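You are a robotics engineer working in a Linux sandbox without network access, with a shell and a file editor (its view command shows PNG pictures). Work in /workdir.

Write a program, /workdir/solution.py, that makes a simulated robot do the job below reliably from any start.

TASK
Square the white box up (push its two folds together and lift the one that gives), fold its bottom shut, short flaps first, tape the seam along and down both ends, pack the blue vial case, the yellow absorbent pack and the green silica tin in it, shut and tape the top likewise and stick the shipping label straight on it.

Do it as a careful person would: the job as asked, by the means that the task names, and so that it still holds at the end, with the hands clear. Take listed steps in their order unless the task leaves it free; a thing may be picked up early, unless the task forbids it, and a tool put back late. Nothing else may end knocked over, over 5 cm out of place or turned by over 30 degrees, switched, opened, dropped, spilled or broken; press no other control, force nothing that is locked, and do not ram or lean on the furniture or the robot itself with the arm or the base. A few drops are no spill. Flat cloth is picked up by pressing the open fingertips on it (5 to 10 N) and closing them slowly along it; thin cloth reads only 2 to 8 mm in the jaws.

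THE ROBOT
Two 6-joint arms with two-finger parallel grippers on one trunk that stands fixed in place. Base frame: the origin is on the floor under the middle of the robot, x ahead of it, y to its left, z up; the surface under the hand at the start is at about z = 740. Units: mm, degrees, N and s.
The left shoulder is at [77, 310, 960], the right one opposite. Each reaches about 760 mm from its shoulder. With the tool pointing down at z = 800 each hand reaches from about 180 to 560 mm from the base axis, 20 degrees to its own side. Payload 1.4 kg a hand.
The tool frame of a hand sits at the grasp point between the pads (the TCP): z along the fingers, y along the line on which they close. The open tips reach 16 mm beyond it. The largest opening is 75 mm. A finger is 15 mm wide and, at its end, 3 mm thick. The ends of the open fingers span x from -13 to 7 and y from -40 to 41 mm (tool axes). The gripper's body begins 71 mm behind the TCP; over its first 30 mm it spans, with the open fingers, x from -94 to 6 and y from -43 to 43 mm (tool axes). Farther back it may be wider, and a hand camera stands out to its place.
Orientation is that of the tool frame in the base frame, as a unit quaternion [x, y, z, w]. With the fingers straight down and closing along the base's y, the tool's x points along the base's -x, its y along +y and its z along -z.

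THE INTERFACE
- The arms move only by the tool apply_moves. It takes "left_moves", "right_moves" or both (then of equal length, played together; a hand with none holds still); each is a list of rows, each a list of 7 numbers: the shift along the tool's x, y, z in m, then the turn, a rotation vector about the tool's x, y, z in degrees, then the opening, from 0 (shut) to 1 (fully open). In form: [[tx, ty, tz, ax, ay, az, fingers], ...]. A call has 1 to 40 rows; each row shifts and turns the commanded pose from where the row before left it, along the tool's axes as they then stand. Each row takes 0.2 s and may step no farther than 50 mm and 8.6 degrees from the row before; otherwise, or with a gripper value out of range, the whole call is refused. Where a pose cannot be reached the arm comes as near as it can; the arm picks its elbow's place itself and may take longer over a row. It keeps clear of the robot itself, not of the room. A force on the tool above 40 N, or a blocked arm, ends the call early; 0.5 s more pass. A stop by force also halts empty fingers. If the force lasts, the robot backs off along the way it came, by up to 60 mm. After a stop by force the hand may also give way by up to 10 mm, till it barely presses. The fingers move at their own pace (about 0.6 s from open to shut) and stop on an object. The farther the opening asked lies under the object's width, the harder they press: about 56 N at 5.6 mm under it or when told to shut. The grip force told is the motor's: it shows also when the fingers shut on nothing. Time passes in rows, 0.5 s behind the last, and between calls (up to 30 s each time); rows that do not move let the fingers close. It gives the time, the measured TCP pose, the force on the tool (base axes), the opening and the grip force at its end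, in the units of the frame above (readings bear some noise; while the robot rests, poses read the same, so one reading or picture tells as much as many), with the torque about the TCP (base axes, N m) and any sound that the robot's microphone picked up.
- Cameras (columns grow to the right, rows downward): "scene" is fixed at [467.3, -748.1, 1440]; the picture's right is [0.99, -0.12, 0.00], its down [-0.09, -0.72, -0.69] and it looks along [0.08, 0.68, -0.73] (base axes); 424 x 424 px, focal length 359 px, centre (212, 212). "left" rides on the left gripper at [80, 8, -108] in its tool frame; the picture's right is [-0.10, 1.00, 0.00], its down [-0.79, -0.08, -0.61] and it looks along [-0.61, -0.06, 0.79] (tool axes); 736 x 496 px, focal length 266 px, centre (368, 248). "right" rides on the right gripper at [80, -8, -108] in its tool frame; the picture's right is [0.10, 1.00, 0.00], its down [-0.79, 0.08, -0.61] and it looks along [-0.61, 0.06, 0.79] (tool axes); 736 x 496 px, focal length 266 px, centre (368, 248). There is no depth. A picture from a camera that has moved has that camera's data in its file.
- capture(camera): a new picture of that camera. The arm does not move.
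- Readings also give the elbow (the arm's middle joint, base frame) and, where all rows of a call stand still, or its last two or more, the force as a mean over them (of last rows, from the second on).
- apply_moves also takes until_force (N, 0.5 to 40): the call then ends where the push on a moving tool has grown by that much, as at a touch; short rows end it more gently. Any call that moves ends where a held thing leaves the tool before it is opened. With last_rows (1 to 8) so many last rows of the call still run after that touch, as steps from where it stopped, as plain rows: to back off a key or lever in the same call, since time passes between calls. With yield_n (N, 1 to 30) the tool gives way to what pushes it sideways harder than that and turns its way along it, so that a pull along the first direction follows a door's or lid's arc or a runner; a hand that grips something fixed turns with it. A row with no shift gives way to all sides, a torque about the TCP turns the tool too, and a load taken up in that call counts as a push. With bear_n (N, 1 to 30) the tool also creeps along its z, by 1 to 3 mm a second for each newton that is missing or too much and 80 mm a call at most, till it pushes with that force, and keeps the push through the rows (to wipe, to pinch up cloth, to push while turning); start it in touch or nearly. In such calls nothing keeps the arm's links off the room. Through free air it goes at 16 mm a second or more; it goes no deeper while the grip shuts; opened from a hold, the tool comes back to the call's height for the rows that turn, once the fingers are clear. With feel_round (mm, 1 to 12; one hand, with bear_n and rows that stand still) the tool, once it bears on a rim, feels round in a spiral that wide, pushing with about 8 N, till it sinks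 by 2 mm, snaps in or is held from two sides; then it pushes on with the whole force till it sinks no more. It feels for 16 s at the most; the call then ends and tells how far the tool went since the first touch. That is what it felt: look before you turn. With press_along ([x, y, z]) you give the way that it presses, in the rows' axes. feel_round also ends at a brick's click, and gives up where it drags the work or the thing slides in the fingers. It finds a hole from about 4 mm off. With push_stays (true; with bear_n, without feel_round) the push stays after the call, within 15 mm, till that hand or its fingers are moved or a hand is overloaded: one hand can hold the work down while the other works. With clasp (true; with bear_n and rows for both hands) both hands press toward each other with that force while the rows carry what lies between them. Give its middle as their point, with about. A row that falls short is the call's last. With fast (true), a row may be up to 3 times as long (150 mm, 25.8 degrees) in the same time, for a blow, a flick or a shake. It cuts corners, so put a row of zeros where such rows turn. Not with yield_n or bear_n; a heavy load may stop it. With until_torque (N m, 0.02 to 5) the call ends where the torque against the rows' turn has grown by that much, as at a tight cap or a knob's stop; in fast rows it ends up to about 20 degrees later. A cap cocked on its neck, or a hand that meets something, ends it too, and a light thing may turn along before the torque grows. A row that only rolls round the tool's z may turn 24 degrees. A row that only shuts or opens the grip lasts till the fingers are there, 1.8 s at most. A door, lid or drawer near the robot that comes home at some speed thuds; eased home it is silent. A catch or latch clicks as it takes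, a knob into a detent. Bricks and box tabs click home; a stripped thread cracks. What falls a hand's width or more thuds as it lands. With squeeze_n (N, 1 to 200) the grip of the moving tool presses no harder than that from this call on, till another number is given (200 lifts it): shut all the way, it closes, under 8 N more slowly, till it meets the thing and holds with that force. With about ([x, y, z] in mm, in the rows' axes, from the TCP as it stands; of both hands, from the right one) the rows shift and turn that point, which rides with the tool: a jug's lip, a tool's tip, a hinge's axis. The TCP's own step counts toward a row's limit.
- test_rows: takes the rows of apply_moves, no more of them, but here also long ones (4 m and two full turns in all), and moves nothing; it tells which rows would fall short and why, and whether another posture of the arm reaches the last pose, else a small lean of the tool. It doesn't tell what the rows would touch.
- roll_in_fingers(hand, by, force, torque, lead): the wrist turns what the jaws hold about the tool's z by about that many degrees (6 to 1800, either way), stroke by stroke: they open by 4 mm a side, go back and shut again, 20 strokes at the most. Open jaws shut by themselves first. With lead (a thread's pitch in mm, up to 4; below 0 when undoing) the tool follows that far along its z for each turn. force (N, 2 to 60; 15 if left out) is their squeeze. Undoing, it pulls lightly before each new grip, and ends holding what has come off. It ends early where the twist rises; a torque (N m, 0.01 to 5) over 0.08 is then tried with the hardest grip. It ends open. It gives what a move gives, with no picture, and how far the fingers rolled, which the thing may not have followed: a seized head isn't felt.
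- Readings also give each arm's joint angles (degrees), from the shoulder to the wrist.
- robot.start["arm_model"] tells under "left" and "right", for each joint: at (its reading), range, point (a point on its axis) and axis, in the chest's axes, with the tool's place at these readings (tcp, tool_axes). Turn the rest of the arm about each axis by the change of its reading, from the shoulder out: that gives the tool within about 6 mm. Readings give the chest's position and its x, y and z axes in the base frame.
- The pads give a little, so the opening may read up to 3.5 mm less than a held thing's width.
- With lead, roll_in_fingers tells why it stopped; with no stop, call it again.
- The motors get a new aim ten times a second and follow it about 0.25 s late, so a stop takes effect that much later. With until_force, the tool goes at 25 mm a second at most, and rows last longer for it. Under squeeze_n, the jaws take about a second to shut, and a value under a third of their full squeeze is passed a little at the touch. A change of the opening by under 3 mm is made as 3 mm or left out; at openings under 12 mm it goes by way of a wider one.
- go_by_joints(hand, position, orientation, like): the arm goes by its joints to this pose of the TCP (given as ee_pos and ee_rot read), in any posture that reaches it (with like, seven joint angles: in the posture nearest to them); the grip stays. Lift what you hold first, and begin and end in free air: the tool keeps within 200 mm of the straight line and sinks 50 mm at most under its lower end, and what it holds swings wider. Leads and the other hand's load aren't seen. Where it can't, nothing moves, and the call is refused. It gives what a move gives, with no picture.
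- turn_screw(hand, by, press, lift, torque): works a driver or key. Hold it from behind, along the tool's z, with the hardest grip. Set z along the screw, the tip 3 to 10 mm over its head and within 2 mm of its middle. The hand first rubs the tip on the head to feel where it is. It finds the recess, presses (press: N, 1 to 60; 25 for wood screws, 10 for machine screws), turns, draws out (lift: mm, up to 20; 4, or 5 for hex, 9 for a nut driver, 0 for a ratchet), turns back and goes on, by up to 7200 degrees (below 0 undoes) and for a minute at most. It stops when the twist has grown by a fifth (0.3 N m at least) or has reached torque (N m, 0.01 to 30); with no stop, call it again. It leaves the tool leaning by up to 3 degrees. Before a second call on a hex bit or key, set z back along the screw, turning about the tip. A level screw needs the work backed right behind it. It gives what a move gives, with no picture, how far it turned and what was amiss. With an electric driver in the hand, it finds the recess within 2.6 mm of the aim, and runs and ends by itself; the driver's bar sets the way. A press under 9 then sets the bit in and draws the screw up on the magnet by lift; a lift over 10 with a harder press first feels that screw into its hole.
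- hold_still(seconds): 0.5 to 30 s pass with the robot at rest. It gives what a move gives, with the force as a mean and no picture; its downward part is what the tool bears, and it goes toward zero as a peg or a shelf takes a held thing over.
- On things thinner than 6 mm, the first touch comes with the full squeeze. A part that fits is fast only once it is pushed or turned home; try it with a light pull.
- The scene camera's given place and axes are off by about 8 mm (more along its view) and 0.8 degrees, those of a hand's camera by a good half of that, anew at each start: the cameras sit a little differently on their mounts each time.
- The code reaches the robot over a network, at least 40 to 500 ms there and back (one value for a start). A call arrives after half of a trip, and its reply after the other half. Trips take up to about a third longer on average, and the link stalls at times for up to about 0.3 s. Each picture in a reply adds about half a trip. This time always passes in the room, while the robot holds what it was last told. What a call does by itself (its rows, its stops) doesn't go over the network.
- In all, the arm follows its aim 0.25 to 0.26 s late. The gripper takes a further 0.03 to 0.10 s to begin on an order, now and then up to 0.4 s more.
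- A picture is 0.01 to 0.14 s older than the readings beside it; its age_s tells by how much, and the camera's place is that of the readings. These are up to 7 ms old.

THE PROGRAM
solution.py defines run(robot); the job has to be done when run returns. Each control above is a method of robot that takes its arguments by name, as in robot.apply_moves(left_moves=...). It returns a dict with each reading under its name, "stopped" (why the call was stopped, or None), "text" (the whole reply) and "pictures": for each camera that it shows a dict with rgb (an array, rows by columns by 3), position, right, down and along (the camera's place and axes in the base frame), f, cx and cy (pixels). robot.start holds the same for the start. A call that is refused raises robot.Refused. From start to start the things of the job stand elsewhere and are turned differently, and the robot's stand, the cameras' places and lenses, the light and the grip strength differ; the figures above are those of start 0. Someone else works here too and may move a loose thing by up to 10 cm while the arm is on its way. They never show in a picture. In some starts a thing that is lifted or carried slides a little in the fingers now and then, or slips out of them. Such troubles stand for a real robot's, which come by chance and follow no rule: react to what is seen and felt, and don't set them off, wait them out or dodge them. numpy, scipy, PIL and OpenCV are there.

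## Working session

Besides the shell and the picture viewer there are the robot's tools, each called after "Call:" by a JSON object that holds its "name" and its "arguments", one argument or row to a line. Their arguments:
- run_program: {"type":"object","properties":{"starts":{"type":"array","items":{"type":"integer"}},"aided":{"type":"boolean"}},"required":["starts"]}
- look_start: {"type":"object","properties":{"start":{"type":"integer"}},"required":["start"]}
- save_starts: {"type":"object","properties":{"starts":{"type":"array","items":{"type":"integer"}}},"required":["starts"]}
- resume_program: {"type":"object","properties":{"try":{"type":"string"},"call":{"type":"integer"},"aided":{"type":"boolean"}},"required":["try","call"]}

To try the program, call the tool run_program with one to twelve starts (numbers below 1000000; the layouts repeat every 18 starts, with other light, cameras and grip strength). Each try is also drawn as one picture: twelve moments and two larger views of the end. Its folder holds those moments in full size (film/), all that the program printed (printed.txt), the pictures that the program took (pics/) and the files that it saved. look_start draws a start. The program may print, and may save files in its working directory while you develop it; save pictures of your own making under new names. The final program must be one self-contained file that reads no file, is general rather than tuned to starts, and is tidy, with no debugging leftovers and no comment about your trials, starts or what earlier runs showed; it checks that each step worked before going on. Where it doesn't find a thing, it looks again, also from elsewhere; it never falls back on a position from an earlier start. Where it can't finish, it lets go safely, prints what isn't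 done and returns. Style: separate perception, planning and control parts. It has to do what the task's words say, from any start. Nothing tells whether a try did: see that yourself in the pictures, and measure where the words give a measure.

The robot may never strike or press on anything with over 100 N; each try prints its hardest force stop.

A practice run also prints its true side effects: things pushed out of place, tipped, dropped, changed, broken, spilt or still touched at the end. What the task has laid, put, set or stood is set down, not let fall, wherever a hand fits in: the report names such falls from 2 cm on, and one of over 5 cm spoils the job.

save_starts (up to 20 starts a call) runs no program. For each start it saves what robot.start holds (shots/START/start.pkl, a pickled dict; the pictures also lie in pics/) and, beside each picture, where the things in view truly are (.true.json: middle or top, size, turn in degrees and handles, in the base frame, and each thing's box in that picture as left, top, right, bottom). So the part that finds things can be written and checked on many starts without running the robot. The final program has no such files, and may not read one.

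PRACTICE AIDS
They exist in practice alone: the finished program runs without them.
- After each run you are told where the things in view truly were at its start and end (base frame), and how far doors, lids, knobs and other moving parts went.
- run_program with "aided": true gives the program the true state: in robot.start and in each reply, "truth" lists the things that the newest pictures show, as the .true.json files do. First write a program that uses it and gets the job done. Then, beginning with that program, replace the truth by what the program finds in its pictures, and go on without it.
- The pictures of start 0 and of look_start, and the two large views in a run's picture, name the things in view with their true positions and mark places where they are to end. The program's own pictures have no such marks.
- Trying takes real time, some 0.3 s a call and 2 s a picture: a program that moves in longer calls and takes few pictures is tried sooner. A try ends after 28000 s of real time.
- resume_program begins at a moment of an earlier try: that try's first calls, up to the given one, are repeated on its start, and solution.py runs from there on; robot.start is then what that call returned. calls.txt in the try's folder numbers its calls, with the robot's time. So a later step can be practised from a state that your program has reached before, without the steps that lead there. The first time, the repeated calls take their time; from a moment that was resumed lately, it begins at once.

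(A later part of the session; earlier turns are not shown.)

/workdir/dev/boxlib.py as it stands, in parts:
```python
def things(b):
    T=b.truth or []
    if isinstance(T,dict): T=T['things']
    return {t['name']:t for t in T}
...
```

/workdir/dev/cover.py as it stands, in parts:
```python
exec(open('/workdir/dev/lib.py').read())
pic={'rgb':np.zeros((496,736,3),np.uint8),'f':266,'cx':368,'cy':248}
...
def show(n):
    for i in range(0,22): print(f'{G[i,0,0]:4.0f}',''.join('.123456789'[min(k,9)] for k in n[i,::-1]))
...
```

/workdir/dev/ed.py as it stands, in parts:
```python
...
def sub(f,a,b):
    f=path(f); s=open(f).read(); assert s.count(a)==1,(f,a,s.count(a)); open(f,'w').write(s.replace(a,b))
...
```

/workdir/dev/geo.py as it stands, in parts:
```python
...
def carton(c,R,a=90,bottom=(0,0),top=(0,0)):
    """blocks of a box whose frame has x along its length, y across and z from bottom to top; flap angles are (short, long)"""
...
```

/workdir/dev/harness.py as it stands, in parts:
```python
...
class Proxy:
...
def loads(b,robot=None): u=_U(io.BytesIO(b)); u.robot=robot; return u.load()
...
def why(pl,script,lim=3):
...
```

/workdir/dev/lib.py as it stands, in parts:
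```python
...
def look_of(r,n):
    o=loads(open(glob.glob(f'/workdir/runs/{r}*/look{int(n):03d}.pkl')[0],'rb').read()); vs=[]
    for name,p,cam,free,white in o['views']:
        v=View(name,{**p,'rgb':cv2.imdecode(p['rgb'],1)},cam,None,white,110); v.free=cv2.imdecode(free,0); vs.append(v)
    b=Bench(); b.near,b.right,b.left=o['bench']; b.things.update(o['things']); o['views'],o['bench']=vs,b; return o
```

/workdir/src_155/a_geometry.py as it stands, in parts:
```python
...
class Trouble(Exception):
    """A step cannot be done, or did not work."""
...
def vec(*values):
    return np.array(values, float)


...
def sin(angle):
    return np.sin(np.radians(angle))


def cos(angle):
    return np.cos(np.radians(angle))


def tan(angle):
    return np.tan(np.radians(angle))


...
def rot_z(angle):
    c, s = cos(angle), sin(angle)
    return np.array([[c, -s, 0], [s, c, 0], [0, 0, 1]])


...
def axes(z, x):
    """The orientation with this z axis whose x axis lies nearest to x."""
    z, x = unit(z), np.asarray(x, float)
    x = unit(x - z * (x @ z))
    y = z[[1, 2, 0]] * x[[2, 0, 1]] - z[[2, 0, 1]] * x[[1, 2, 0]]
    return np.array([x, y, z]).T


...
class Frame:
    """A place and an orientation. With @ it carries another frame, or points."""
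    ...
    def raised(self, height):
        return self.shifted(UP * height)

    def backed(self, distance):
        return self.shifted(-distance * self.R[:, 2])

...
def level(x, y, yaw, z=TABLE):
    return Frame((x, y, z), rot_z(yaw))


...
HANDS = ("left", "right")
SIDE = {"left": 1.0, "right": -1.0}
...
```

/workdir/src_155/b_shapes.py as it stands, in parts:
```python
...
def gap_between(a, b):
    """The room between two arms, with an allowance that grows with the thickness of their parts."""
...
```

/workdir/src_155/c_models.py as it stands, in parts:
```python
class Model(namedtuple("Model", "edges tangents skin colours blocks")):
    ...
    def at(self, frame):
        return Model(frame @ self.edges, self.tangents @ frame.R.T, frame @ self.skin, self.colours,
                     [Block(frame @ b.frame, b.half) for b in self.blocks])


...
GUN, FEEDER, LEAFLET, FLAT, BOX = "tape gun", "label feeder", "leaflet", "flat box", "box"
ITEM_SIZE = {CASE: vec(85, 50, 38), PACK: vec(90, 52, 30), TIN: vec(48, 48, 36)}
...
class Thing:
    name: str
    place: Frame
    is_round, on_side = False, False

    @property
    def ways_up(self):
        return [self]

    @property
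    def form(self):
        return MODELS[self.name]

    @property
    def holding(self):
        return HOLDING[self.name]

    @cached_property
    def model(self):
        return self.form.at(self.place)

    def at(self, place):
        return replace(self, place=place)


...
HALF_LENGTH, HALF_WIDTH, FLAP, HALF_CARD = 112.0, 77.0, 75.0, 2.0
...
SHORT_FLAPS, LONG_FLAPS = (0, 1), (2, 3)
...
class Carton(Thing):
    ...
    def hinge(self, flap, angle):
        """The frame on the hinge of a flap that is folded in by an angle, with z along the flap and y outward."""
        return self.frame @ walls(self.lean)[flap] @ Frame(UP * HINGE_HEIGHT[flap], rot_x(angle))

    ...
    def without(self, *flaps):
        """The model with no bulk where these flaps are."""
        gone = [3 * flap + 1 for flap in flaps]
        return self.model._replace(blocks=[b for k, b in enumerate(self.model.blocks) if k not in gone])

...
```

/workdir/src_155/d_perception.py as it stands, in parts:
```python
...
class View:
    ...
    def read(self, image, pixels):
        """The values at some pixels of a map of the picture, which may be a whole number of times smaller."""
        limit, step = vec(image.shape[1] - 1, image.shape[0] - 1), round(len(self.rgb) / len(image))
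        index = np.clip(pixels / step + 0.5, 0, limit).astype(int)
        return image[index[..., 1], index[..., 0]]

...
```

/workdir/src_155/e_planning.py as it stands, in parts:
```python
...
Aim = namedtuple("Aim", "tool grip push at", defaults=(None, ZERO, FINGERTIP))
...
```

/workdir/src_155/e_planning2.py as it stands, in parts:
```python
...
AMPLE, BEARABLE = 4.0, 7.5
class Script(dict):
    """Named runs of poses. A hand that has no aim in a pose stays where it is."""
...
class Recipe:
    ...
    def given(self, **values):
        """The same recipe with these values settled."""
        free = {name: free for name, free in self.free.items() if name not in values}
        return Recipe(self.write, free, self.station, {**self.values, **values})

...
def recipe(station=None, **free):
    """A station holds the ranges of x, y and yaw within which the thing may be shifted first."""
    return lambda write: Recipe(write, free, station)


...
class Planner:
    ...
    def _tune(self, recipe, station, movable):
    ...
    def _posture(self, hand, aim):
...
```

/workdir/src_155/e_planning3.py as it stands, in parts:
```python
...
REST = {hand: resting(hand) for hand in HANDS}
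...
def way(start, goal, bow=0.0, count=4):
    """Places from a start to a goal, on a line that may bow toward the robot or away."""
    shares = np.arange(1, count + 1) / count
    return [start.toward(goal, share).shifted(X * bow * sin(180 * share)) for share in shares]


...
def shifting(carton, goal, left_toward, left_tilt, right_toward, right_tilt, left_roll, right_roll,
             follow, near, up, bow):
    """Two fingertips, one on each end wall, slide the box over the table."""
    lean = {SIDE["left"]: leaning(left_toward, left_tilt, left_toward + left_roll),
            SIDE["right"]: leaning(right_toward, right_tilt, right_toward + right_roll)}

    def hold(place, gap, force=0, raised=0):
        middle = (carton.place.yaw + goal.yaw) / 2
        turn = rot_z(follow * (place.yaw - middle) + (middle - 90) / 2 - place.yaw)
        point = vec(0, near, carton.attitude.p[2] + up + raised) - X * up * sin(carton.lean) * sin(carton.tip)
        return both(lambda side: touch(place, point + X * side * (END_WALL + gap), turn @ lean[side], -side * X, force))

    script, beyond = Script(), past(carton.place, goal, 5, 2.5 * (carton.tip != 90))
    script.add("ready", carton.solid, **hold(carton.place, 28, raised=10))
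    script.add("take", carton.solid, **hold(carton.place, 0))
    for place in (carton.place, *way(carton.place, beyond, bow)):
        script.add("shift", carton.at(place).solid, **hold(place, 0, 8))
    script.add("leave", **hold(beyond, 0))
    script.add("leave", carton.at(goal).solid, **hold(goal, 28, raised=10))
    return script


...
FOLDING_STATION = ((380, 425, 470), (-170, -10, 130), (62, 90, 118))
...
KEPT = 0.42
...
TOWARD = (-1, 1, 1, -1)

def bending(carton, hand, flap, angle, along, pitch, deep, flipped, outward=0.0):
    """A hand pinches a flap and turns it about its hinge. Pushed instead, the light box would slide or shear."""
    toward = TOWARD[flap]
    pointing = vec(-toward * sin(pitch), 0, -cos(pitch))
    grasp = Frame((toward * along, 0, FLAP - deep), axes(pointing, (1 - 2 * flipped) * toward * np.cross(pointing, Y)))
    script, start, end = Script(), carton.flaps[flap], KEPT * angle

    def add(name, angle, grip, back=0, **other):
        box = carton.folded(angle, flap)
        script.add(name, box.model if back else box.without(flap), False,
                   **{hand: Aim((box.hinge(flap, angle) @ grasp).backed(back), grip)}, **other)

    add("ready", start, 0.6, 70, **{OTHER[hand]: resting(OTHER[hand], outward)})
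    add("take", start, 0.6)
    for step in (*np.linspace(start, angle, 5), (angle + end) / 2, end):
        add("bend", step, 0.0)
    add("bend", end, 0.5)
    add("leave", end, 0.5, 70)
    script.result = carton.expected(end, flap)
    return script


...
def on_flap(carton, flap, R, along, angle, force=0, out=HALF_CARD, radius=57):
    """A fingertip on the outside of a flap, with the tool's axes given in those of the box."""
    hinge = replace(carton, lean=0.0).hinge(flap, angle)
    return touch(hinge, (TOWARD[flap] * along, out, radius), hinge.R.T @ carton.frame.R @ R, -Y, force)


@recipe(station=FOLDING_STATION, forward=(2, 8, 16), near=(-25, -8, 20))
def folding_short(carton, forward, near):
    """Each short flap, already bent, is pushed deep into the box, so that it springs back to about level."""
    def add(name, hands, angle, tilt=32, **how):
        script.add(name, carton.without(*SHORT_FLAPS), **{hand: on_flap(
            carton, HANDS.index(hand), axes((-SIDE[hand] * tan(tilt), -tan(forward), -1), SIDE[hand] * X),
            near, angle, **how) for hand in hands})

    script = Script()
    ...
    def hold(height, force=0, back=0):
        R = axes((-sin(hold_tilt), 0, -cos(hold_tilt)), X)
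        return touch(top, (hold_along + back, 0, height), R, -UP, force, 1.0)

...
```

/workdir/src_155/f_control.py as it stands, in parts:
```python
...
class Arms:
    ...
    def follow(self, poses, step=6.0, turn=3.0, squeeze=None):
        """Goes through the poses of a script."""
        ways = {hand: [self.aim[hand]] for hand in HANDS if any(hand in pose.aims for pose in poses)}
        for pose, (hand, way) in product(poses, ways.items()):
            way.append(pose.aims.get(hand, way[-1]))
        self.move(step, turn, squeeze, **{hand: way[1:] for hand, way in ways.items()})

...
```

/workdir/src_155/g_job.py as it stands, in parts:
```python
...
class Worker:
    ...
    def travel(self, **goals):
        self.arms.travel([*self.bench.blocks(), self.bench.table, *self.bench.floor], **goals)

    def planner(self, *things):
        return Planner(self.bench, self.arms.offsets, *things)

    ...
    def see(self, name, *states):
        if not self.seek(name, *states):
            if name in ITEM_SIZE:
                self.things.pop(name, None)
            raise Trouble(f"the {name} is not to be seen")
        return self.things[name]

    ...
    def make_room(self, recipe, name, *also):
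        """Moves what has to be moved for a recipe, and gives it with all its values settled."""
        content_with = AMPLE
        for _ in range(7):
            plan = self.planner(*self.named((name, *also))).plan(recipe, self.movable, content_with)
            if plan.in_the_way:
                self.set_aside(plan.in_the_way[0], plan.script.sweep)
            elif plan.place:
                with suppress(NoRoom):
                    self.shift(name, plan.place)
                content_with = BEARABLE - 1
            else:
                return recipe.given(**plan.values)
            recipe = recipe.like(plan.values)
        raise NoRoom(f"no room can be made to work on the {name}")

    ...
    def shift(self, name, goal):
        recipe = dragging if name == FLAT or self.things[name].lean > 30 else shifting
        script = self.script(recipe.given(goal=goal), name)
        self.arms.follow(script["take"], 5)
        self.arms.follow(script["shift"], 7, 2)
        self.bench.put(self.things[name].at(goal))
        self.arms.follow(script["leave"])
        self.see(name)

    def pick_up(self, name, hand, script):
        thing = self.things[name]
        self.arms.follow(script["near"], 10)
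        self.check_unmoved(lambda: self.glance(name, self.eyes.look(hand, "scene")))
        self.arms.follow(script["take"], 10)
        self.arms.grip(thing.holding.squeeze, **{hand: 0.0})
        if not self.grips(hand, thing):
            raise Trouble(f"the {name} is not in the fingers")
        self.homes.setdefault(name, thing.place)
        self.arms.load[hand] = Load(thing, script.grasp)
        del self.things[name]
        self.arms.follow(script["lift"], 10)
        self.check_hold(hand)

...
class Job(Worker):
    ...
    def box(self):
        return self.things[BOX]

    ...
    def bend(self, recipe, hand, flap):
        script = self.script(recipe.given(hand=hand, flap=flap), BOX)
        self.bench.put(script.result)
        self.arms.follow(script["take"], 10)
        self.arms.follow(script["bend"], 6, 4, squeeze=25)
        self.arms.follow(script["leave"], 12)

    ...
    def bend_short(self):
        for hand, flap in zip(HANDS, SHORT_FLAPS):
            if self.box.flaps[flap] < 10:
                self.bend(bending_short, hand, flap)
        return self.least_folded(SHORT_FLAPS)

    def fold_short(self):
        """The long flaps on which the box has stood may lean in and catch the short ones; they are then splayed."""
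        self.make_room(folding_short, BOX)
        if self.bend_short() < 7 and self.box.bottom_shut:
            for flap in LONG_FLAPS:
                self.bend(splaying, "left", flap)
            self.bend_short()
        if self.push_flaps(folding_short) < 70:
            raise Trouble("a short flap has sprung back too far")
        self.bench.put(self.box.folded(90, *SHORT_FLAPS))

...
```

```bash
cd /workdir; cat > dev/t2.py <<'E'
exec(open('dev/lib.py').read())
def fs(carton, forward, near, roll=0, skew=0):
    def add(name, hands, angle, tilt=32, **how):
        script.add(name, carton.without(*SHORT_FLAPS), **{hand: on_flap(
            carton, HANDS.index(hand), axes((-SIDE[hand] * tan(tilt), -tan(forward+SIDE[hand]*skew), -1), rot_z(roll) @ X * SIDE[hand]),
            near, angle, **how) for hand in hands})
    script = Script()
    add("ready", HANDS, 0, out=28, radius=105)
    add("fold", HANDS, 0, out=15)
    for angle, force in ((20, 0), (45, 3), (70, 4), (100, 4), (130, 4)):
        add("fold", HANDS, angle, force=force)
    for hand, (angle, tilt) in product(HANDS, ((145, 20), (160, 8), (170, 7), (160, 8), (145, 20), (130, 35))):
        add("fold", [hand], angle, tilt, force=2)
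    for angle, radius in ((100, 57), (60, 57), (30, 110)):
        add("leave", HANDS, angle, radius=radius)
    return script
V={'roll':recipe(station=FOLDING_STATION, forward=(2, 8, 16), near=(-25, -8, 20),roll=(-20,0,20))(fs),
'skew':recipe(station=FOLDING_STATION, forward=(2, 8, 16), near=(-25, -8, 20),skew=(-8,0,8))(fs),
'both':recipe(station=FOLDING_STATION, forward=(2, 8, 16), near=(-25, -8, 20),skew=(-8,0,8),roll=(-20,0,20))(fs)}
for r in sys.argv[1:]:
    d=glob.glob(f'runs/{r}')[0]
    n,job=loads(open(d+'/cp_3.pkl','rb').read(),Proxy.__new__(Proxy))
    b=job.box; pl=job.planner(b); print(r,show(b))
    for k,rec in V.items():
        h=pl._tune(rec,None,ITEM_SIZE)
        print('   ',k,'%.1f'%h.worst,why(pl,h.script),{k:round(v) for k,v in h.values.items()})
E
python dev/t2.py 155_start139 152_start135 149_start120 149_start121 142_start110 130_start74 155_start138
```

```text
155_start139 (397,-8,100) tip0 lean3 [0,0,0,0]
    roll 5.9 arms@fold8=6 {'forward': 8, 'near': -8, 'roll': -5}
    skew 5.4 arms@fold8=5 {'forward': 13, 'near': -18, 'skew': 5}
    both 5.7 arms@fold8=6 {'forward': 9, 'near': -8, 'skew': 1, 'roll': -5}
152_start135 (440,-24,98) tip0 lean1 [0,0,0,0]
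    roll 3.8 arms@fold8=4 {'forward': 12, 'near': -11, 'roll': -4}
    skew 0.9  {'forward': 5, 'near': -13, 'skew': -7}
    both 1.0  {'forward': 7, 'near': -9, 'skew': -6, 'roll': -16}
149_start120 (397,-6,92) tip0 lean0 [0,0,0,0]
    roll 4.0 arms@leave19=4 {'forward': 4, 'near': -20, 'roll': -6}
    skew 3.9 arms@fold8=4 {'forward': 8, 'near': -18, 'skew': 5}
    both 3.8 arms@leave19=4 {'forward': 4, 'near': -22, 'skew': 0, 'roll': -5}
149_start121 (395,-5,98) tip0 lean0 [0,0,0,0]
    roll 4.9 arms@fold8=5 {'forward': 8, 'near': -21, 'roll': -8}
    skew 5.1 arms@fold8=5 {'forward': 12, 'near': -16, 'skew': 5}
    both 5.1 arms@leave19=5 {'forward': 4, 'near': -14, 'skew': -8, 'roll': -20}
142_start110 (411,-5,97) tip0 lean1 [0,0,0,0]
    roll 4.9 arms@fold8=5 {'forward': 9, 'near': -25, 'roll': -7}
    skew 1.3  {'forward': 6, 'near': -11, 'skew': -8}
    both 2.8  {'forward': 3, 'near': -16, 'skew': -7, 'roll': -16}
130_start74 (410,-17,99) tip0 lean0 [0,0,0,0]
    roll 5.4 arms@fold8=5 {'forward': 9, 'near': -12, 'roll': -8}
    skew 1.1  {'forward': 5, 'near': -12, 'skew': -8}
    both 2.3  {'forward': 4, 'near': -15, 'skew': -8, 'roll': -18}
155_start138 (399,-6,93) tip0 lean1 [0,0,0,0]
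    roll 4.0 arms@fold8=4 {'forward': 8, 'near': -9, 'roll': -4}
    skew 3.7 arms@leave19=4 {'forward': 12, 'near': -25, 'skew': 7}
    both 3.7 arms@fold8=4 {'forward': 7, 'near': -13, 'skew': 3, 'roll': -4}
```

```bash
cd /workdir; cat src/b_shapes.py | sed -n '/^def arm_shape/,$p' | head -90; grep -n "GUARD\|def guarded" -A8 src/b_shapes.py | head -50
```

```text
def arm_shape(hand, q, grip):
    frames = chain(hand, q)
    links = [carried(frames[k], shape) for k, shape in ARM_LINKS.items()]
    return balls(carried(frames[-1], hand_shape(hand, grip)), *links)


def guarded(hand, q, shape):
    """An arm's shape with the room round its elbow and wrist that the robot keeps the other arm out of."""
    frames = chain(hand, q)
    return balls(shape, (frames[2] @ vec(-60, 0, 0), 110), (frames[4] @ vec(-72, 0, 0), 40))
82:def guarded(hand, q, shape):
83-    """An arm's shape with the room round its elbow and wrist that the robot keeps the other arm out of."""
84-    frames = chain(hand, q)
85-    return balls(shape, (frames[2] @ vec(-60, 0, 0), 110), (frames[4] @ vec(-72, 0, 0), 40))
```

```bash
cd /workdir; cat > dev/t3.py <<'E'
exec(open('dev/lib.py').read())
for r in sys.argv[1:]:
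    d=glob.glob(f'runs/{r}')[0]
    n,job=loads(open(d+'/cp_3.pkl','rb').read(),Proxy.__new__(Proxy))
    b=job.box; pl=job.planner(b); print(r,show(b))
    sc=folding_short(b)
    for i,pose in enumerate(sc.poses):
        if i not in (0,1,4,6,8,9,14,15,19,20): continue
        A=[pl._posture(h,pose.aims[h]) for h in HANDS]
        a,c=A[0].as_told,A[1].as_told
        D=cdist(a.centres,c.centres)-a.radii[:,None]-c.radii[None]
        i0,j0=np.unravel_index(D.argmin(),D.shape)
        print(i,'%.0f'%D.min(),a.centres[i0].round(),a.radii[i0].round(),c.centres[j0].round(),c.radii[j0].round(),'true gap %.0f'%gap_between(A[0].shape,A[1].shape))
E
python dev/t3.py 155_start139 142_start110; grep -E "push_flaps" runs/155_start138/moves.txt | head -3 | cut -c1-230
```

```text
155_start139 (397,-8,100) tip0 lean3 [0,0,0,0]
0 219 [ 399.   98. 1137.] 0.0 [ 433. -119. 1131.] 0.0 true gap 235
1 193 [ 400.   85. 1090.] 0.0 [ 431. -106. 1083.] 0.0 true gap 210
4 31 [ 410.    4. 1059.] 0.0 [ 417.  -26. 1052.] 0.0 true gap 42
6 54 [407.  16. 998.] 0.0 [419. -36. 993.] 0.0 true gap 52
8 21 [ 415.   -2. 1060.] 40.0 [ 430.  -52. 1016.] 7.0 true gap 28
9 23 [ 414.    4. 1056.] 40.0 [ 430.  -52. 1016.] 7.0 true gap 32
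14 41 [ 408.   19. 1005.] 0.0 [428. -19. 983.] 7.0 true gap 41
15 46 [ 417.   31. 1011.] 7.0 [ 451.  -44. 1053.] 40.0 true gap 49
19 20 [ 412.   -2. 1036.] 0.0 [ 418.  -20. 1028.] 0.0 true gap 30
20 49 [ 410.   13. 1069.] 0.0 [ 420.  -35. 1062.] 0.0 true gap 59
142_start110 (411,-5,97) tip0 lean1 [0,0,0,0]
0 223 [ 413.  115. 1127.] 0.0 [ 445. -105. 1136.] 0.0 true gap 235
1 197 [ 414.  102. 1079.] 0.0 [ 443.  -92. 1088.] 0.0 true gap 210
4 36 [ 424.   23. 1047.] 0.0 [ 429.  -12. 1057.] 0.0 true gap 42
6 59 [421.  35. 987.] 0.0 [430. -22. 997.] 0.0 true gap 52
8 23 [ 442.   23. 1050.] 40.0 [ 442.  -40. 1019.] 7.0 true gap 30
9 27 [ 442.   30. 1046.] 40.0 [ 443.  -31. 1004.] 7.0 true gap 34
14 40 [421.  38. 993.] 0.0 [424.  -8. 983.] 7.0 true gap 41
15 48 [421.  38. 993.] 0.0 [425. -15. 979.] 7.0 true gap 49
19 25 [ 426.   17. 1024.] 0.0 [ 429.   -6. 1033.] 0.0 true gap 30
20 54 [ 425.   32. 1057.] 0.0 [ 432.  -21. 1067.] 0.0 true gap 59
132 push_flaps 69r | l at [419 60 878] off [-2.6 1.7 -1.3] 1d ask [0 1 -2] push [0 1 -2] F [0 -2 0] w 0.8 | r at [430 -74 878] off [-0.4 -3.4 -2.9] 1d ask [0 -1 -2] push [0 -1 1] F [3 2 1] w 0.0
133 push_flaps 15r | l at [419 52 1009] off [0. -0.1 -1.4] 0d ask [0 0 0] push [-1 1 2] F [-2 1 -2] w 0.8 | r at [429 -65 1009] off [-0.3 -1.4 0.8] 0d ask [0 0 0] push [0 1 -2] F [-4 -1 -3] w 0.0
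200 push_flaps 26r | l at [502 -140 912] off [9.6 5.3 2.1] 2d ask [1 1 -7] push [-1 -2 -8] F [2 2 10] w 0.0 | r at [496 -191 912] off [-8.1 -5.9 3.6] 2d ask [-1 -1 -7] push [2 4 -16] F [-5 -5 18] w 0.0
```

```bash
cd /workdir; grep -h "^ folding_short  w" runs/1[2-5]*/log.txt | awk '{print $2}' | sort | uniq -c | tail -12; grep -h "^ bending.* w[5-9]" runs/1[2-5]*/log.txt | cut -c1-100| sort | uniq -c | tail; sed -n '/== 9 call/,/== 11 call/p' runs/155_start146/log.txt | cut -c1-200; grep -E "^(55[0-9]|56[0-9]) " runs/155_start146/moves.txt | cut -c1-250
```

```text
      4 w4.9
      1 w5.0
      1 w5.1
      3 w5.2
      2 w5.4
      1 w5.5
      1 w5.6
      2 w5.9
      1 w6.0
      1 w6.3
      1 w6.6
      1 w6.8
      1  bending  w5.6 0s  marg1@take1=6 fing1@take1=4
== 9 call 459 t=952
   fold the top's short flaps in
 folding_short  w1.3 0s  
 bending  w1.2 0s  
  [465] box (418,-6,88) tip0 lean0 [0,0,0,0] T  1s
 bending  w1.2 0s  
  [475] box (425,-34,88) tip0 lean0 [2,0,0,0] T  1s
 bending  w1.2 0s  
  [481] box (426,-35,88) tip0 lean0 [2,0,0,0] T  1s
  [489] box (437,-8,86) tip0 lean0 [-1,2,0,0] T  2s
 bending  w0.0 0s  
  [495] box (437,-9,85) tip0 lean0 [-1,2,0,0] T  1s
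 bending ->(414,-13,101) w1.0 2s  
 shifting  w0.4 1s  
  [505] box (435,-7,85) tip0 lean0 [-1,2,1,0] T  1s
  [512] box (435,-8,93) tip0 lean0 [-1,2,1,0] T  1s
 bending  w5.6 0s  marg1@take1=6 fing1@take1=4
  [518] box (432,-12,94) tip0 lean0 [-1,2,1,0] T  1s
 bending  w0.5 0s  
  [528] box (435,-26,92) tip0 lean0 [-1,2,1,7] T  1s
 bending  w0.5 0s  
  [538] box (443,-55,92) tip0 lean0 [0,2,1,7] T  1s
 bending  w0.5 0s  
  [544] box (443,-55,92) tip0 lean0 [0,2,1,7] T  1s
  [552] box (457,-26,89) tip0 lean0 [0,0,1,7] T  2s
 folding_short  w2.0 1s  
  [558] box (457,-27,89) tip0 lean0 [0,0,1,7] T  1s
  [560] heard None stopped stopped in row 22 (right hand): the force on the tool passed its limit at 43 N (the readings are from after the stop); the commanded pose is now the measured one
A try failed, as a move was stopped: stopped in row 22 (right hand): the force on the tool passed its limit at 43 N (the readings are from after the stop); the commanded pose is now the measured one.
== r562 call 562 t=1134
  [572] box (454,-28,89) tip0 lean0 [0,1,1,7] T  2s
 folding_short  w1.8 1s  
 bending  w0.5 0s  
  [578] box (455,-26,90) tip0 lean0 [0,1,1,7] T  1s
 bending  w0.5 0s  
  [588] box (464,-55,89) tip0 lean0 [0,1,1,7] T  1s
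 bending  w0.5 0s  
  [594] box (462,-54,89) tip0 lean0 [0,1,1,7] T  1s
  [602] box (476,-28,87) tip0 lean0 [-2,2,1,7] T  2s
 bending  w0.0 0s  
  [608] box (476,-27,87) tip0 lean0 [-2,2,1,7] T  1s
 bending ->(416,-23,103) w0.0 2s  
 shifting  w0.8 1s  
  [618] box (475,-24,88) tip0 lean0 [-2,2,-3,7] T  1s
  [625] box (416,-20,103) tip0 lean0 [-2,2,-3,7] T  1s
 bending  w0.0 0s  
  [631] box (415,-23,104) tip0 lean0 [-2,2,-3,7] T  1s
 bending  w1.3 0s  
  [641] box (415,-22,105) tip0 lean0 [-2,2,-3,-2] T  1s
 bending  w0.0 0s  
  [651] box (414,-22,103) tip0 lean0 [13,2,-3,-2] T  1s
  [659] box (416,-21,103) tip0 lean0 [13,16,-3,-2] T  2s
 folding_short ->(422,-29,83) w1.3 1s  
 shifting  w0.3 0s  
  [665] box (417,-22,103) tip0 lean0 [13,16,-3,-2] T  1s
  [672] box (423,-32,82) tip0 lean0 [13,16,-3,-2] T  1s
 folding_short  w1.3 0s  
  [678] box (422,-31,82) tip0 lean0 [13,16,-3,-2] T  1s
  [686] box (422,-32,82) tip0 lean0 [86,84,-3,-2] T  2s
== 10 call 686 t=1350
   shut and tape the top
 taping ->(496,-177,138) w3.6 3s  xtures/0@down24=4
 shifting  w1.2 1s  
  [692] box (423,-30,82) tip0 lean0 [90,90,-3,-2] T  1s
  [700] box (505,-170,136) tip0 lean0 [90,90,-3,-2] T  1s
 taping  w3.6 0s  xtures/0@down24=4
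 bending  w1.4 0s  
  [706] box (504,-170,137) tip0 lean0 [90,90,-3,-2] T  1s
 bending  w1.2 1s  
  [716] box (504,-172,135) tip0 lean0 [90,90,35,-2] T  3s
 folding_long  w0.8 0s  
  [726] box (504,-173,135) tip0 lean0 [90,90,35,34] T  3s
  [733] box (499,-177,135) tip0 lean0 [90,90,40,45] T  2s
 taping  w3.6 1s  xtures/0@down24=4
 taking_gun  w0.0 0s  
  [739] pe gun (532,-434,55) T  0s
  [743] pe gun (531,-433,55) T  0s
  [747] slide_in_jaws 2.6819109788988285
 taping  w3.6 2s  xtures/0@down24=4
  [749] slide_in_jaws 2.1437249174338966
  [751] box (503,-180,136) tip0 lean0 [90,90,40,45] T  1s
  [751] fit_across 2
 taping  w3.6 1s  xtures/0@down24=4
  [754] heard rip, snap, rip, rip stopped None
  [756] heard rip, rip, rip, rip stopped None
  [761] heard rip, rip, rip, rip, rip stopped None
  [762] heard rip, rip, rip stopped None
  [763] heard rip, rip, snap, rip stopped None
  [764] heard snap stopped None
  [775] pe gun (533,-435,54) T  0s
  [778] box (501,-179,135) tip0 lean0 [90,90,90,90] T  1s
== 11 call 784 t=1582
553 prepare 14r | l at [472 124 940] off [-0.3 -0.7 -1.1] 0d ask [0 0 0] push [0 0 2] F [5 -1 1] w 0.0 | r at [469 -177 940] off [0.7 -0. 0. ] 0d ask [0 0 0] push [0 0 0] F [-5 0 -1] w 0.0
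559 prepare 1r | l at [473 123 940] off [-0.1 0.2 0.4] 1d ask [0 0 0] push [0 0 -1] F [-3 0 -1] w 0.0 | r at [468 -178 940] off [0.2 0.6 -1.3] 0d ask [0 0 0] push [0 0 2] F [0 0 -2] w 0.0
562 push_flaps 69r | l at [471 39 805] off [-5. 62.5 78.9] 13d ask [0 1 -2] push [0 0 -1] F [1 1 2] w 0.0 | r at [469 -95 805] off [-7. -62.4 78.3] 13d ask [0 -1 -2] push [0 0 -1] F [2 0 1] w 0.0
565 withdraw 2r | l at [467 97 887] off [1.2 0.5 0. ] 0d ask [0 0 0] push [0 0 0] F [0 2 0] w 14.0
566 withdraw 11r | l at [461 128 961] off [0.7 0.9 -0.9] 0d ask [0 0 0] push [0 0 1] F [-3 2 -2] w 14.0
567 withdraw 2r | r at [462 -152 886] off [0.6 -0.2 0.3] 0d ask [0 0 0] push [0 0 0] F [0 0 1] w 14.0
568 withdraw 10r | r at [455 -182 960] off [-0.2 -0.7 -1.9] 0d ask [0 0 0] push [-1 0 3] F [0 0 -1] w 14.0
569 let_go 12r | l at [319 222 984] off [-0.4 -0.7 -0.4] 1d ask [0 0 0] push [0 0 1] F [1 -1 1] w 74.9 | r at [319 -222 984] off [-0.9 -0.4 -0.8] 1d ask [0 0 0] push [0 0 0] F [1 1 2] w 74.9
```

```bash
cd /workdir; for f in runs/1[3-5]*/log.txt; do awk -v f=$f '/^== /{s=$2} s==9&&/ box \(/{match($0,/\[-?[0-9]+,-?[0-9]+,-?[0-9]+,-?[0-9]+\]/); v=substr($0,RSTART,RLENGTH); if(v!=l){o=o" "v}; l=v} END{if(o) print substr(f,6,12),o}' $f; done | awk '{ if (NF>5) print; else n++ } END{print n" plain"}' | cut -c1-220;  for f in runs/1[3-5]*/log.txt; do awk '/^== /{s=$2} s==9&&/ box \(/{match($0,/\[-?[0-9]+,-?[0-9]+,-?[0-9]+,-?[0-9]+\]/); v=substr($0,RSTART+1,RLENGTH-2); split(v,a,","); if(a[1]>0&&a[2]>0&&a[1]<50&&a[2]<50&&!d){m=(a[1]<a[2]?a[1]:a[2]); printf "%d ",m; d=1}}' $f; done
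```

```text
149_start106  [0,0,0,0] [11,0,0,0] [4,16,0,0] [4,16,-2,0] [4,16,-2,-2] [14,16,-2,-2] [82,86,-2,-2]
149_start118  [0,0,0,0] [-1,0,0,0] [-1,2,0,0] [-1,2,0,-3] [13,2,0,-3] [13,17,0,-3] [84,85,0,-3]
155_start146  [0,0,0,0] [2,0,0,0] [-1,2,0,0] [-1,2,1,0] [-1,2,1,7] [0,2,1,7] [0,0,1,7]
48 plain
12 16 15 14 14 14 14 15 15 13 16 15 15 14 16 15 14 15 13 16 14 13 15 13 4 16 13 2 15 14 15 13 14 13 15 14 14 14 15 14 13 13 15 13 14 13 14 14 15 15 
```

```bash
cd /workdir; cat > dev/t.py <<'E'
from ed import *
sub('src/e_planning3.py','''@recipe(station=FOLDING_STATION, forward=(2, 8, 16), near=(-25, -8, 20))
def folding_short(carton, forward, near):
    """Each short flap, already bent, is pushed deep into the box, so that it springs back to about level."""
    def add(name, hands, angle, tilt=32, **how):
        script.add(name, carton.without(*SHORT_FLAPS), **{hand: on_flap(
            carton, HANDS.index(hand), axes((-SIDE[hand] * tan(tilt), -tan(forward), -1), SIDE[hand] * X),
            near, angle, **how) for hand in hands})
''','''@recipe(station=FOLDING_STATION, forward=(2, 8, 16), skew=(-8, 0, 8), near=(-25, -8, 20))
def folding_short(carton, forward, skew, near):
    """Each short flap, already bent, is pushed deep into the box, so that it springs back to about level."""
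    def lean(side, tilt):
        return axes((-side * tan(tilt), -tan(forward + side * skew), -1), side * X)

    def add(name, hands, angle, tilt=32, **how):
        script.add(name, carton.without(*SHORT_FLAPS), **{
            hand: on_flap(carton, HANDS.index(hand), lean(SIDE[hand], tilt), near, angle, **how) for hand in hands})
''')
sub('src/e_planning3.py','''        script.add("shift", carton.at(place).solid, **hold(place, 0, 8))''','''        script.add("shift", carton.at(place).solid, **hold(place, 0, 3 if carton.is_limp else 8))''')
sub('src/c_models.py','''    is_round, on_side = False, False
''','''    is_round, is_limp, on_side = False, False, False
''')
sub('src/c_models.py','''    @cached_property
    def attitude(self):''','''    @property
    def is_limp(self):
        """Whether it stands with no flap folded, so that a push easily shears it."""
        return self.tip == 0 and not self.bottom_shut and max(self.flaps) < 45

    @cached_property
    def attitude(self):''')
sub('src/g_job.py','''        content_with = AMPLE
''','''        content_with = BEARABLE if self.things[name].is_limp else AMPLE
''')
sub('src/g_job.py','''                content_with = BEARABLE - 1
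''','''                content_with = max(content_with, BEARABLE - 1)
''')
sub('src/g_job.py','''                self.bend(splaying, "left", flap)
            self.bend_short()
''','''                self.bend(splaying, "left", flap)
            if self.bend_short() < 7:
                raise Trouble("a short flap is caught behind a long one")
''')
E
PYTHONPATH=dev python dev/t.py; python dev/lint.py; cat > dev/x6.py <<'E'
for g in ((440,96,102),(451,-18,90),(400,-10,102),(425,-10,85),(400,30,105),(430,-30,90)):
    print('GOAL',g)
    JOB.shift(BOX,level(*g))
    JOB.travel(**REST); JOB.see(BOX)
E
python dev/mk.py 3 3 -s 155_start139/3 -x dev/x6.py
```

```text
unused []
dups []
3021 lines
155_start139 ['== 3 call 98']
```

Call:
{"name": "resume_program", "arguments": {
  "try": "155_start139",
  "call": 98
}}

```text
start 139: the program ran to its end; ended at 359 s after 108 calls; force stops 0; side effects: none; picture: runs/156_start139/film.png
truly, at the start (base frame, mm): white box middle [446.0, 158.0, 742.0], turned -92.0 degrees; blue vial case middle [506.0, 449.0, 759.0], turned 71.0 degrees; white box inside top [402.0, 160.0, 818.0], turned -92.0 degrees; yellow absorbent pack middle [381.0, 355.0, 755.0], turned 88.0 degrees; green silica tin middle [397.0, -228.0, 758.0], turned -85.0 degrees; shipping label middle [638.0, 315.0, 815.0], turned -94.0 degrees; white box back bottom flap middle [351.0, 12.0, 751.0], turned to 0.0 degrees (shut 90.0, open 0.0); white box back wall middle [440.0, 8.0, 751.0], turned to 178.0 degrees (shut 90.0, open 0.0); white box front bottom flap middle [358.0, 162.0, 742.0], turned to 0.0 degrees (shut 90.0, open 0.0); white box left bottom flap middle [363.0, 197.0, 748.0], turned to 0.0 degrees (shut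 90.0, open 0.0); white box back top flap middle [529.0, 5.0, 751.0], turned to 0.0 degrees (shut 90.0, open 0.0); white box left wall middle [448.0, 193.0, 748.0], turned to 2.0 degrees (shut 90.0, open 0.0); white box front top flap middle [535.0, 154.0, 742.0], turned to 0.0 degrees (shut 90.0, open 0.0); white box left top flap middle [533.0, 190.0, 748.0], turned to 0.0 degrees (shut 90.0, open 0.0)
truly, at the end (base frame, mm): white box middle [387.0, -46.0, 866.0], turned -70.0 degrees; blue vial case middle [506.0, 449.0, 759.0], turned 71.0 degrees; yellow absorbent pack middle [381.0, 355.0, 755.0], turned 88.0 degrees; green silica tin middle [397.0, -228.0, 758.0], turned -85.0 degrees; shipping label middle [638.0, 315.0, 815.0], turned -94.0 degrees; white box left bottom flap middle [426.0, 66.0, 951.0], turned to 1.4 degrees (shut 90.0, open 0.0); white box front bottom flap middle [387.0, -46.0, 955.0], turned to 0.1 degrees (shut 90.0, open 0.0); white box right bottom flap middle [501.0, -143.0, 951.0], turned to 1.5 degrees (shut 90.0, open 0.0); white box left wall middle [426.0, 67.0, 866.0], turned to 75.4 degrees (shut 90.0, open 0.0); white box right wall middle [501.0, -144.0, 866.0], turned to 75.4 degrees (shut 90.0, open 0.0); white box left top flap middle [426.0, 67.0, 782.0], turned to -0.0 degrees (shut 90.0, open 0.0); white box front top flap middle [387.0, -46.0, 778.0], turned to 0.1 degrees (shut 90.0, open 0.0); white box right top flap middle [501.0, -144.0, 782.0], turned to 0.0 degrees (shut 90.0, open 0.0); white box back bottom flap middle [540.0, -31.0, 955.0], turned to 0.0 degrees (shut 90.0, open 0.0); white box back wall middle [540.0, -31.0, 866.0], turned to 104.6 degrees (shut 90.0, open 0.0); red tape gun middle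 [578.0, -275.0, 769.0], turned 27.0 degrees
truly, parts that move: white box back bottom flap turns from 90 (shut) to 0 (open) degrees: 0 at the start, 0 to 0 on the way, 0 at the end; white box back wall turns from 90 (shut) to 0 (open) degrees: 178 at the start, 47.7 to 178 on the way, 104.6 at the end; white box front bottom flap turns from 90 (shut) to 0 (open) degrees: 0 at the start, 0 to 0.1 on the way, 0.1 at the end; white box left bottom flap turns from 90 (shut) to 0 (open) degrees: 0 at the start, -1.3 to 2.3 on the way, 1.4 at the end; white box back top flap turns from 90 (shut) to 0 (open) degrees: 0 at the start, 0 to 6.3 on the way, 0.2 at the end; white box left wall turns from 90 (shut) to 0 (open) degrees: 2 at the start, 2 to 132.3 on the way, 75.4 at the end; white box front top flap turns from 90 (shut) to 0 (open) degrees: 0 at the start, -1.3 to 6 on the way, 0.1 at the end; white box left top flap turns from 90 (shut) to 0 (open) degrees: 0 at the start, 0 to 0 on the way, -0 at the end
GOAL (440, 96, 102)
 shifting  w0.0 1s  
  [104] box (395,-10,100) tip0 lean3 [0,0,0,0] T  1s
  [111] box (427,93,112) tip0 lean8 [0,0,0,0] T  1s
  [115] box (424,94,112) tip0 lean10 [0,0,0,0] T  1s
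GOAL (451, -18, 90)
 shifting  w0.5 0s  
  [121] box (453,104,108) tip0 lean10 [0,0,0,0] T  1s
 shifting  w0.2 1s  
  [127] box (453,104,108) tip0 lean10 [0,0,0,0] T  1s
  [134] box (462,-23,94) tip0 lean12 [0,0,0,0] T  1s
  [138] box (460,-21,95) tip0 lean13 [0,0,0,0] T  1s
GOAL (400, -10, 102)
 shifting  w3.9 1s  edge@shift6=4
  [144] box (460,-24,95) tip0 lean11 [0,0,0,0] T  1s
  [151] box (444,-7,105) tip0 lean12 [0,0,0,0] T  1s
  [155] box (443,-6,105) tip0 lean12 [0,0,0,0] T  1s
GOAL (425, -10, 85)
 shifting  w0.5 1s  
  [161] box (442,-5,105) tip0 lean13 [0,0,0,0] T  1s
  [168] pe gun (603,-237,29) T  1s
  [168] box (432,-20,89) tip0 lean12 [0,0,0,0] T  0s
  [172] box (430,-22,88) tip0 lean13 [0,0,0,0] T  1s
GOAL (400, 30, 105)
 shifting  w4.7 1s  edge@shift6=5
  [178] box (432,-22,88) tip0 lean13 [0,0,0,0] T  1s
  [185] pe gun NOT FOUND, guess (603,-237,29) T  1s
  [185] box (459,38,108) tip0 lean14 [0,0,0,0] T  1s
  [189] box (457,36,107) tip0 lean14 [0,0,0,0] T  1s
GOAL (430, -30, 90)
 shifting  w0.0 2s  
  [195] box (458,37,107) tip0 lean14 [0,0,0,0] T  1s
  [202] box (460,-29,110) tip0 lean13 [0,0,0,0] T  1s
  [206] box (458,-29,111) tip0 lean13 [0,0,0,0] T  1s
== 3 call 206 t=359
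END cpu 28
```

```bash
cd /workdir; d=$(ls -d runs/* | sort | tail -1); echo $d; cut -c1-150 $d/log.txt; grep " shift " $d/moves.txt | awk 'NR%3==2' | cut -c1-220
```

```text
runs/156_start139
GOAL (440, 96, 102)
 shifting  w0.0 1s  
  [104] box (395,-10,100) tip0 lean3 [0,0,0,0] T  1s
  [111] box (427,93,112) tip0 lean8 [0,0,0,0] T  1s
  [115] box (424,94,112) tip0 lean10 [0,0,0,0] T  1s
GOAL (451, -18, 90)
 shifting  w0.5 0s  
  [121] box (453,104,108) tip0 lean10 [0,0,0,0] T  1s
 shifting  w0.2 1s  
  [127] box (453,104,108) tip0 lean10 [0,0,0,0] T  1s
  [134] box (462,-23,94) tip0 lean12 [0,0,0,0] T  1s
  [138] box (460,-21,95) tip0 lean13 [0,0,0,0] T  1s
GOAL (400, -10, 102)
 shifting  w3.9 1s  edge@shift6=4
  [144] box (460,-24,95) tip0 lean11 [0,0,0,0] T  1s
  [151] box (444,-7,105) tip0 lean12 [0,0,0,0] T  1s
  [155] box (443,-6,105) tip0 lean12 [0,0,0,0] T  1s
GOAL (425, -10, 85)
 shifting  w0.5 1s  
  [161] box (442,-5,105) tip0 lean13 [0,0,0,0] T  1s
  [168] pe gun (603,-237,29) T  1s
  [168] box (432,-20,89) tip0 lean12 [0,0,0,0] T  0s
  [172] box (430,-22,88) tip0 lean13 [0,0,0,0] T  1s
GOAL (400, 30, 105)
 shifting  w4.7 1s  edge@shift6=5
  [178] box (432,-22,88) tip0 lean13 [0,0,0,0] T  1s
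  [185] pe gun NOT FOUND, guess (603,-237,29) T  1s
  [185] box (459,38,108) tip0 lean14 [0,0,0,0] T  1s
  [189] box (457,36,107) tip0 lean14 [0,0,0,0] T  1s
GOAL (430, -30, 90)
 shifting  w0.0 2s  
  [195] box (458,37,107) tip0 lean14 [0,0,0,0] T  1s
  [202] box (460,-29,110) tip0 lean13 [0,0,0,0] T  1s
  [206] box (458,-29,111) tip0 lean13 [0,0,0,0] T  1s
== 3 call 206 t=359
END cpu 28
107 shift 21r | l at [415 211 879] off [1.3 -4.5 3.7] 2d ask [1 -3 0] push [0 0 0] F [-3 0 -1] w 0.0 | r at [469 -10 879] off [-2.7 5.5 3.7] 2d ask [-1 3 0] push [0 1 -1] F [-4 -2 0] w 0.0
130 shift 23r | l at [456 91 876] off [-1.3 -4.7 3.7] 2d ask [0 -3 0] push [0 -2 -1] F [-3 2 -1] w 0.0 | r at [446 -137 876] off [-1. 6.5 2.7] 1d ask [0 3 0] push [-1 -1 2] F [3 1 0] w 0.0
147 shift 17r | l at [368 102 881] off [2.7 -5.1 3.5] 2d ask [1 -3 0] push [-2 2 4] F [2 1 1] w 0.0 | r at [425 -119 881] off [-2.3 4.5 2. ] 1d ask [-1 3 0] push [0 1 0] F [3 1 -1] w 0.0
164 shift 14r | l at [411 105 896] off [-1.9 -3.1 1.3] 1d ask [0 -3 0] push [3 -5 -3] F [-2 3 1] w 0.0 | r at [381 -121 896] off [1.2 2.5 1.8] 1d ask [0 3 0] push [-5 1 3] F [4 0 -1] w 0.0
181 shift 18r | l at [367 144 882] off [-0.2 -3.6 3. ] 1d ask [1 -3 0] push [-2 3 3] F [2 -1 -2] w 0.0 | r at [436 -74 882] off [-5.1 2.1 1. ] 2d ask [-1 3 0] push [1 3 -2] F [-2 -1 1] w 0.0
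198 shift 21r | l at [441 79 881] off [-2.9 -5.2 2. ] 2d ask [0 -3 0] push [0 2 2] F [4 0 -1] w 0.0 | r at [431 -149 881] off [-1.4 5.8 3.4] 2d ask [0 3 0] push [0 -1 1] F [4 -1 -1] w 0.0
```

```bash
cd /workdir; cat > dev/t.py <<'E'
from ed import *
sub('src/e_planning3.py','''**hold(place, 0, 3 if carton.is_limp else 8))''','''**hold(place, 0, 8))''')
sub('src/e_planning3.py','''def bending(carton, hand, flap, angle, along, pitch, deep, flipped, outward=0.0):
    """A hand pinches a flap and turns it about its hinge. Pushed instead, the light box would slide or shear."""
    toward = TOWARD[flap]
    pointing = vec(-toward * sin(pitch), 0, -cos(pitch))
    grasp = Frame((toward * along, 0, FLAP - deep), axes(pointing, (1 - 2 * flipped) * toward * np.cross(pointing, Y)))
    script, start, end = Script(), carton.flaps[flap], KEPT * angle
''','''def flap_grasp(flap, along, pitch, deep, flipped=False):
    """The tool in the frame of a flap's hinge."""
    toward = TOWARD[flap]
    pointing = vec(-toward * sin(pitch), 0, -cos(pitch))
    return Frame((toward * along, 0, FLAP - deep), axes(pointing, (1 - 2 * flipped) * toward * np.cross(pointing, Y)))


@recipe(along=(-40, 0, 30), pitch=(5, 30, 55), bow=(-60, 0, 60))
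def carrying(carton, goal, along, pitch, bow):
    """Both hands pinch the short flaps of a limp box, and so hold it square while they move it."""
    def add(name, box, grip, back=0):
        script.add(name, box.model if back else box.without(*SHORT_FLAPS), False, **{
            hand: Aim((box.hinge(flap, box.flaps[flap]) @ flap_grasp(flap, along, pitch, 22)).backed(back), grip)
            for hand, flap in zip(HANDS, SHORT_FLAPS)})

    script, moved = Script(), replace(carton, place=goal, lean=0.0)
    add("ready", carton, 0.6, 70)
    for grip in (0.6, 0.0):
        add("take", carton, grip)
    for place in (carton.place, *way(carton.place, goal, bow)):
        add("shift", moved.at(place.raised(8)), 0.0)
    for grip, back in ((0.0, 0), (0.5, 0), (0.5, 70)):
        add("leave", moved, grip, back)
    return script


def bending(carton, hand, flap, angle, along, pitch, deep, flipped, outward=0.0):
    """A hand pinches a flap and turns it about its hinge. Pushed instead, the light box would slide or shear."""
    grasp = flap_grasp(flap, along, pitch, deep, flipped)
    script, start, end = Script(), carton.flaps[flap], KEPT * angle
''')
sub('src/g_job.py','''        recipe = dragging if name == FLAT or self.things[name].lean > 30 else shifting
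        script = self.script(recipe.given(goal=goal), name)
        self.arms.follow(script["take"], 5)
''','''        thing = self.things[name]
        recipe = carrying if thing.is_limp else dragging if name == FLAT or thing.lean > 30 else shifting
        script = self.script(recipe.given(goal=goal), name)
        self.arms.follow(script["take"], 5, squeeze=25)
''')
E
PYTHONPATH=dev python dev/t.py; python dev/lint.py; python dev/mk.py 3 4 -s 155_start139/3 -x dev/x6.py
```

```text
unused []
dups []
3046 lines
155_start139 ['== 3 call 98']
```

Call:
{"name": "resume_program", "arguments": {
  "try": "155_start139",
  "call": 98
}}

```text
start 139: the program ran to its end; ended at 459 s after 140 calls; force stops 0; side effects: none; picture: runs/157_start139/film.png
truly, at the start (base frame, mm): white box middle [446.0, 158.0, 742.0], turned -92.0 degrees; blue vial case middle [506.0, 449.0, 759.0], turned 71.0 degrees; white box inside top [402.0, 160.0, 818.0], turned -92.0 degrees; yellow absorbent pack middle [381.0, 355.0, 755.0], turned 88.0 degrees; green silica tin middle [397.0, -228.0, 758.0], turned -85.0 degrees; shipping label middle [638.0, 315.0, 815.0], turned -94.0 degrees; white box back bottom flap middle [351.0, 12.0, 751.0], turned to 0.0 degrees (shut 90.0, open 0.0); white box back wall middle [440.0, 8.0, 751.0], turned to 178.0 degrees (shut 90.0, open 0.0); white box front bottom flap middle [358.0, 162.0, 742.0], turned to 0.0 degrees (shut 90.0, open 0.0); white box left bottom flap middle [363.0, 197.0, 748.0], turned to 0.0 degrees (shut 90.0, open 0.0); white box back top flap middle [529.0, 5.0, 751.0], turned to 0.0 degrees (shut 90.0, open 0.0); white box left wall middle [448.0, 193.0, 748.0], turned to 2.0 degrees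 (shut 90.0, open 0.0); white box front top flap middle [535.0, 154.0, 742.0], turned to 0.0 degrees (shut 90.0, open 0.0); white box left top flap middle [533.0, 190.0, 748.0], turned to 0.0 degrees (shut 90.0, open 0.0)
truly, at the end (base frame, mm): white box middle [365.0, -38.0, 866.0], turned -86.0 degrees; blue vial case middle [506.0, 449.0, 759.0], turned 71.0 degrees; white box inside top [441.0, -33.0, 911.0], turned -86.0 degrees; yellow absorbent pack middle [381.0, 355.0, 755.0], turned 88.0 degrees; green silica tin middle [397.0, -228.0, 758.0], turned -85.0 degrees; shipping label middle [638.0, 315.0, 815.0], turned -94.0 degrees; white box right bottom flap middle [448.0, -109.0, 912.0], turned to 91.6 degrees (shut 90.0, open 0.0); white box front bottom flap middle [364.0, -38.0, 955.0], turned to -1.5 degrees (shut 90.0, open 0.0); white box right wall middle [449.0, -147.0, 866.0], turned to 87.4 degrees (shut 90.0, open 0.0); white box left wall middle [434.0, 76.0, 866.0], turned to 87.4 degrees (shut 90.0, open 0.0); white box left bottom flap middle [435.0, 38.0, 913.0], turned to 89.8 degrees (shut 90.0, open 0.0); white box right top flap middle [449.0, -147.0, 782.0], turned to 0.0 degrees (shut 90.0, open 0.0); white box left top flap middle [434.0, 76.0, 782.0], turned to -0.0 degrees (shut 90.0, open 0.0); white box back bottom flap middle [519.0, -34.0, 955.0], turned to -1.5 degrees (shut 90.0, open 0.0); white box front top flap middle [365.0, -38.0, 778.0], turned to 0.3 degrees (shut 90.0, open 0.0); white box back wall middle [518.0, -34.0, 866.0], turned to 92.6 degrees (shut 90.0, open 0.0)
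truly, parts that move: white box back bottom flap turns from 90 (shut) to 0 (open) degrees: 0 at the start, -1.5 to 0 on the way, -1.5 at the end; white box back wall turns from 90 (shut) to 0 (open) degrees: 178 at the start, 89.4 to 178 on the way, 92.6 at the end; white box front bottom flap turns from 90 (shut) to 0 (open) degrees: 0 at the start, -1.5 to 0.1 on the way, -1.5 at the end; white box left bottom flap turns from 90 (shut) to 0 (open) degrees: 0 at the start, -1.4 to 152.1 on the way, 89.8 at the end; white box back top flap turns from 90 (shut) to 0 (open) degrees: 0 at the start, 0 to 1.6 on the way, 1.3 at the end; white box left wall turns from 90 (shut) to 0 (open) degrees: 2 at the start, 2 to 90.6 on the way, 87.4 at the end; white box front top flap turns from 90 (shut) to 0 (open) degrees: 0 at the start, -1 to 0.5 on the way, 0.3 at the end; white box left top flap turns from 90 (shut) to 0 (open) degrees: 0 at the start, 0 to 0 on the way, -0 at the end
GOAL (440, 96, 102)
 carrying  w0.0 0s  
  [104] box (397,-7,101) tip0 lean3 [0,0,0,0] T  1s
  [111] box (438,97,102) tip0 lean1 [0,0,0,0] T  1s
  [115] box (435,97,102) tip0 lean0 [0,0,0,0] T  1s
GOAL (451, -18, 90)
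 carrying  w0.0 0s  
  [121] box (436,99,102) tip0 lean-0 [0,0,0,0] T  1s
  [128] box (451,-17,91) tip0 lean0 [0,0,0,0] T  1s
  [132] box (451,-18,91) tip0 lean1 [0,0,0,0] T  1s
GOAL (400, -10, 102)
 carrying  w0.8 0s  
  [138] box (451,-17,91) tip0 lean0 [0,0,0,0] T  1s
  [145] box (399,-10,103) tip0 lean2 [0,0,0,0] T  1s
  [149] box (397,-12,102) tip0 lean2 [0,0,0,0] T  1s
GOAL (425, -10, 85)
 carrying  w0.0 0s  
  [155] box (398,-10,103) tip0 lean1 [0,0,0,0] T  1s
  [162] box (425,-9,85) tip0 lean1 [0,0,0,0] T  1s
  [166] box (424,-7,85) tip0 lean1 [0,0,0,0] T  1s
GOAL (400, 30, 105)
 carrying  w2.1 0s  
  [172] box (425,-7,85) tip0 lean1 [0,0,0,0] T  1s
  [179] box (400,30,106) tip0 lean1 [0,0,0,0] T  1s
  [183] box (396,29,105) tip0 lean1 [0,0,0,0] T  1s
GOAL (430, -30, 90)
 carrying  w0.0 0s  
  [189] box (397,32,105) tip0 lean0 [0,0,0,0] T  1s
  [196] box (430,-28,91) tip0 lean1 [0,0,0,0] T  1s
  [200] box (429,-28,91) tip0 lean2 [0,0,0,0] T  1s
== 3 call 200 t=381
   fold the bottom's short flaps in
 folding_short  w4.1 2s  arms@leave19=4
 bending  w0.2 0s  
  [206] box (430,-26,92) tip0 lean2 [0,0,0,0] T  1s
 bending  w0.0 0s  
  [216] box (438,-29,93) tip0 lean2 [12,0,0,0] T  1s
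  [224] box (438,-29,95) tip0 lean3 [13,15,0,0] T  2s
 folding_short  w4.7 1s  arms@fold8=5
  [230] box (437,-26,96) tip0 lean2 [13,15,0,0] T  1s
  [238] box (438,-26,95) tip0 lean3 [86,91,0,0] T  2s
== 4 call 238 t=459
END cpu 39
```

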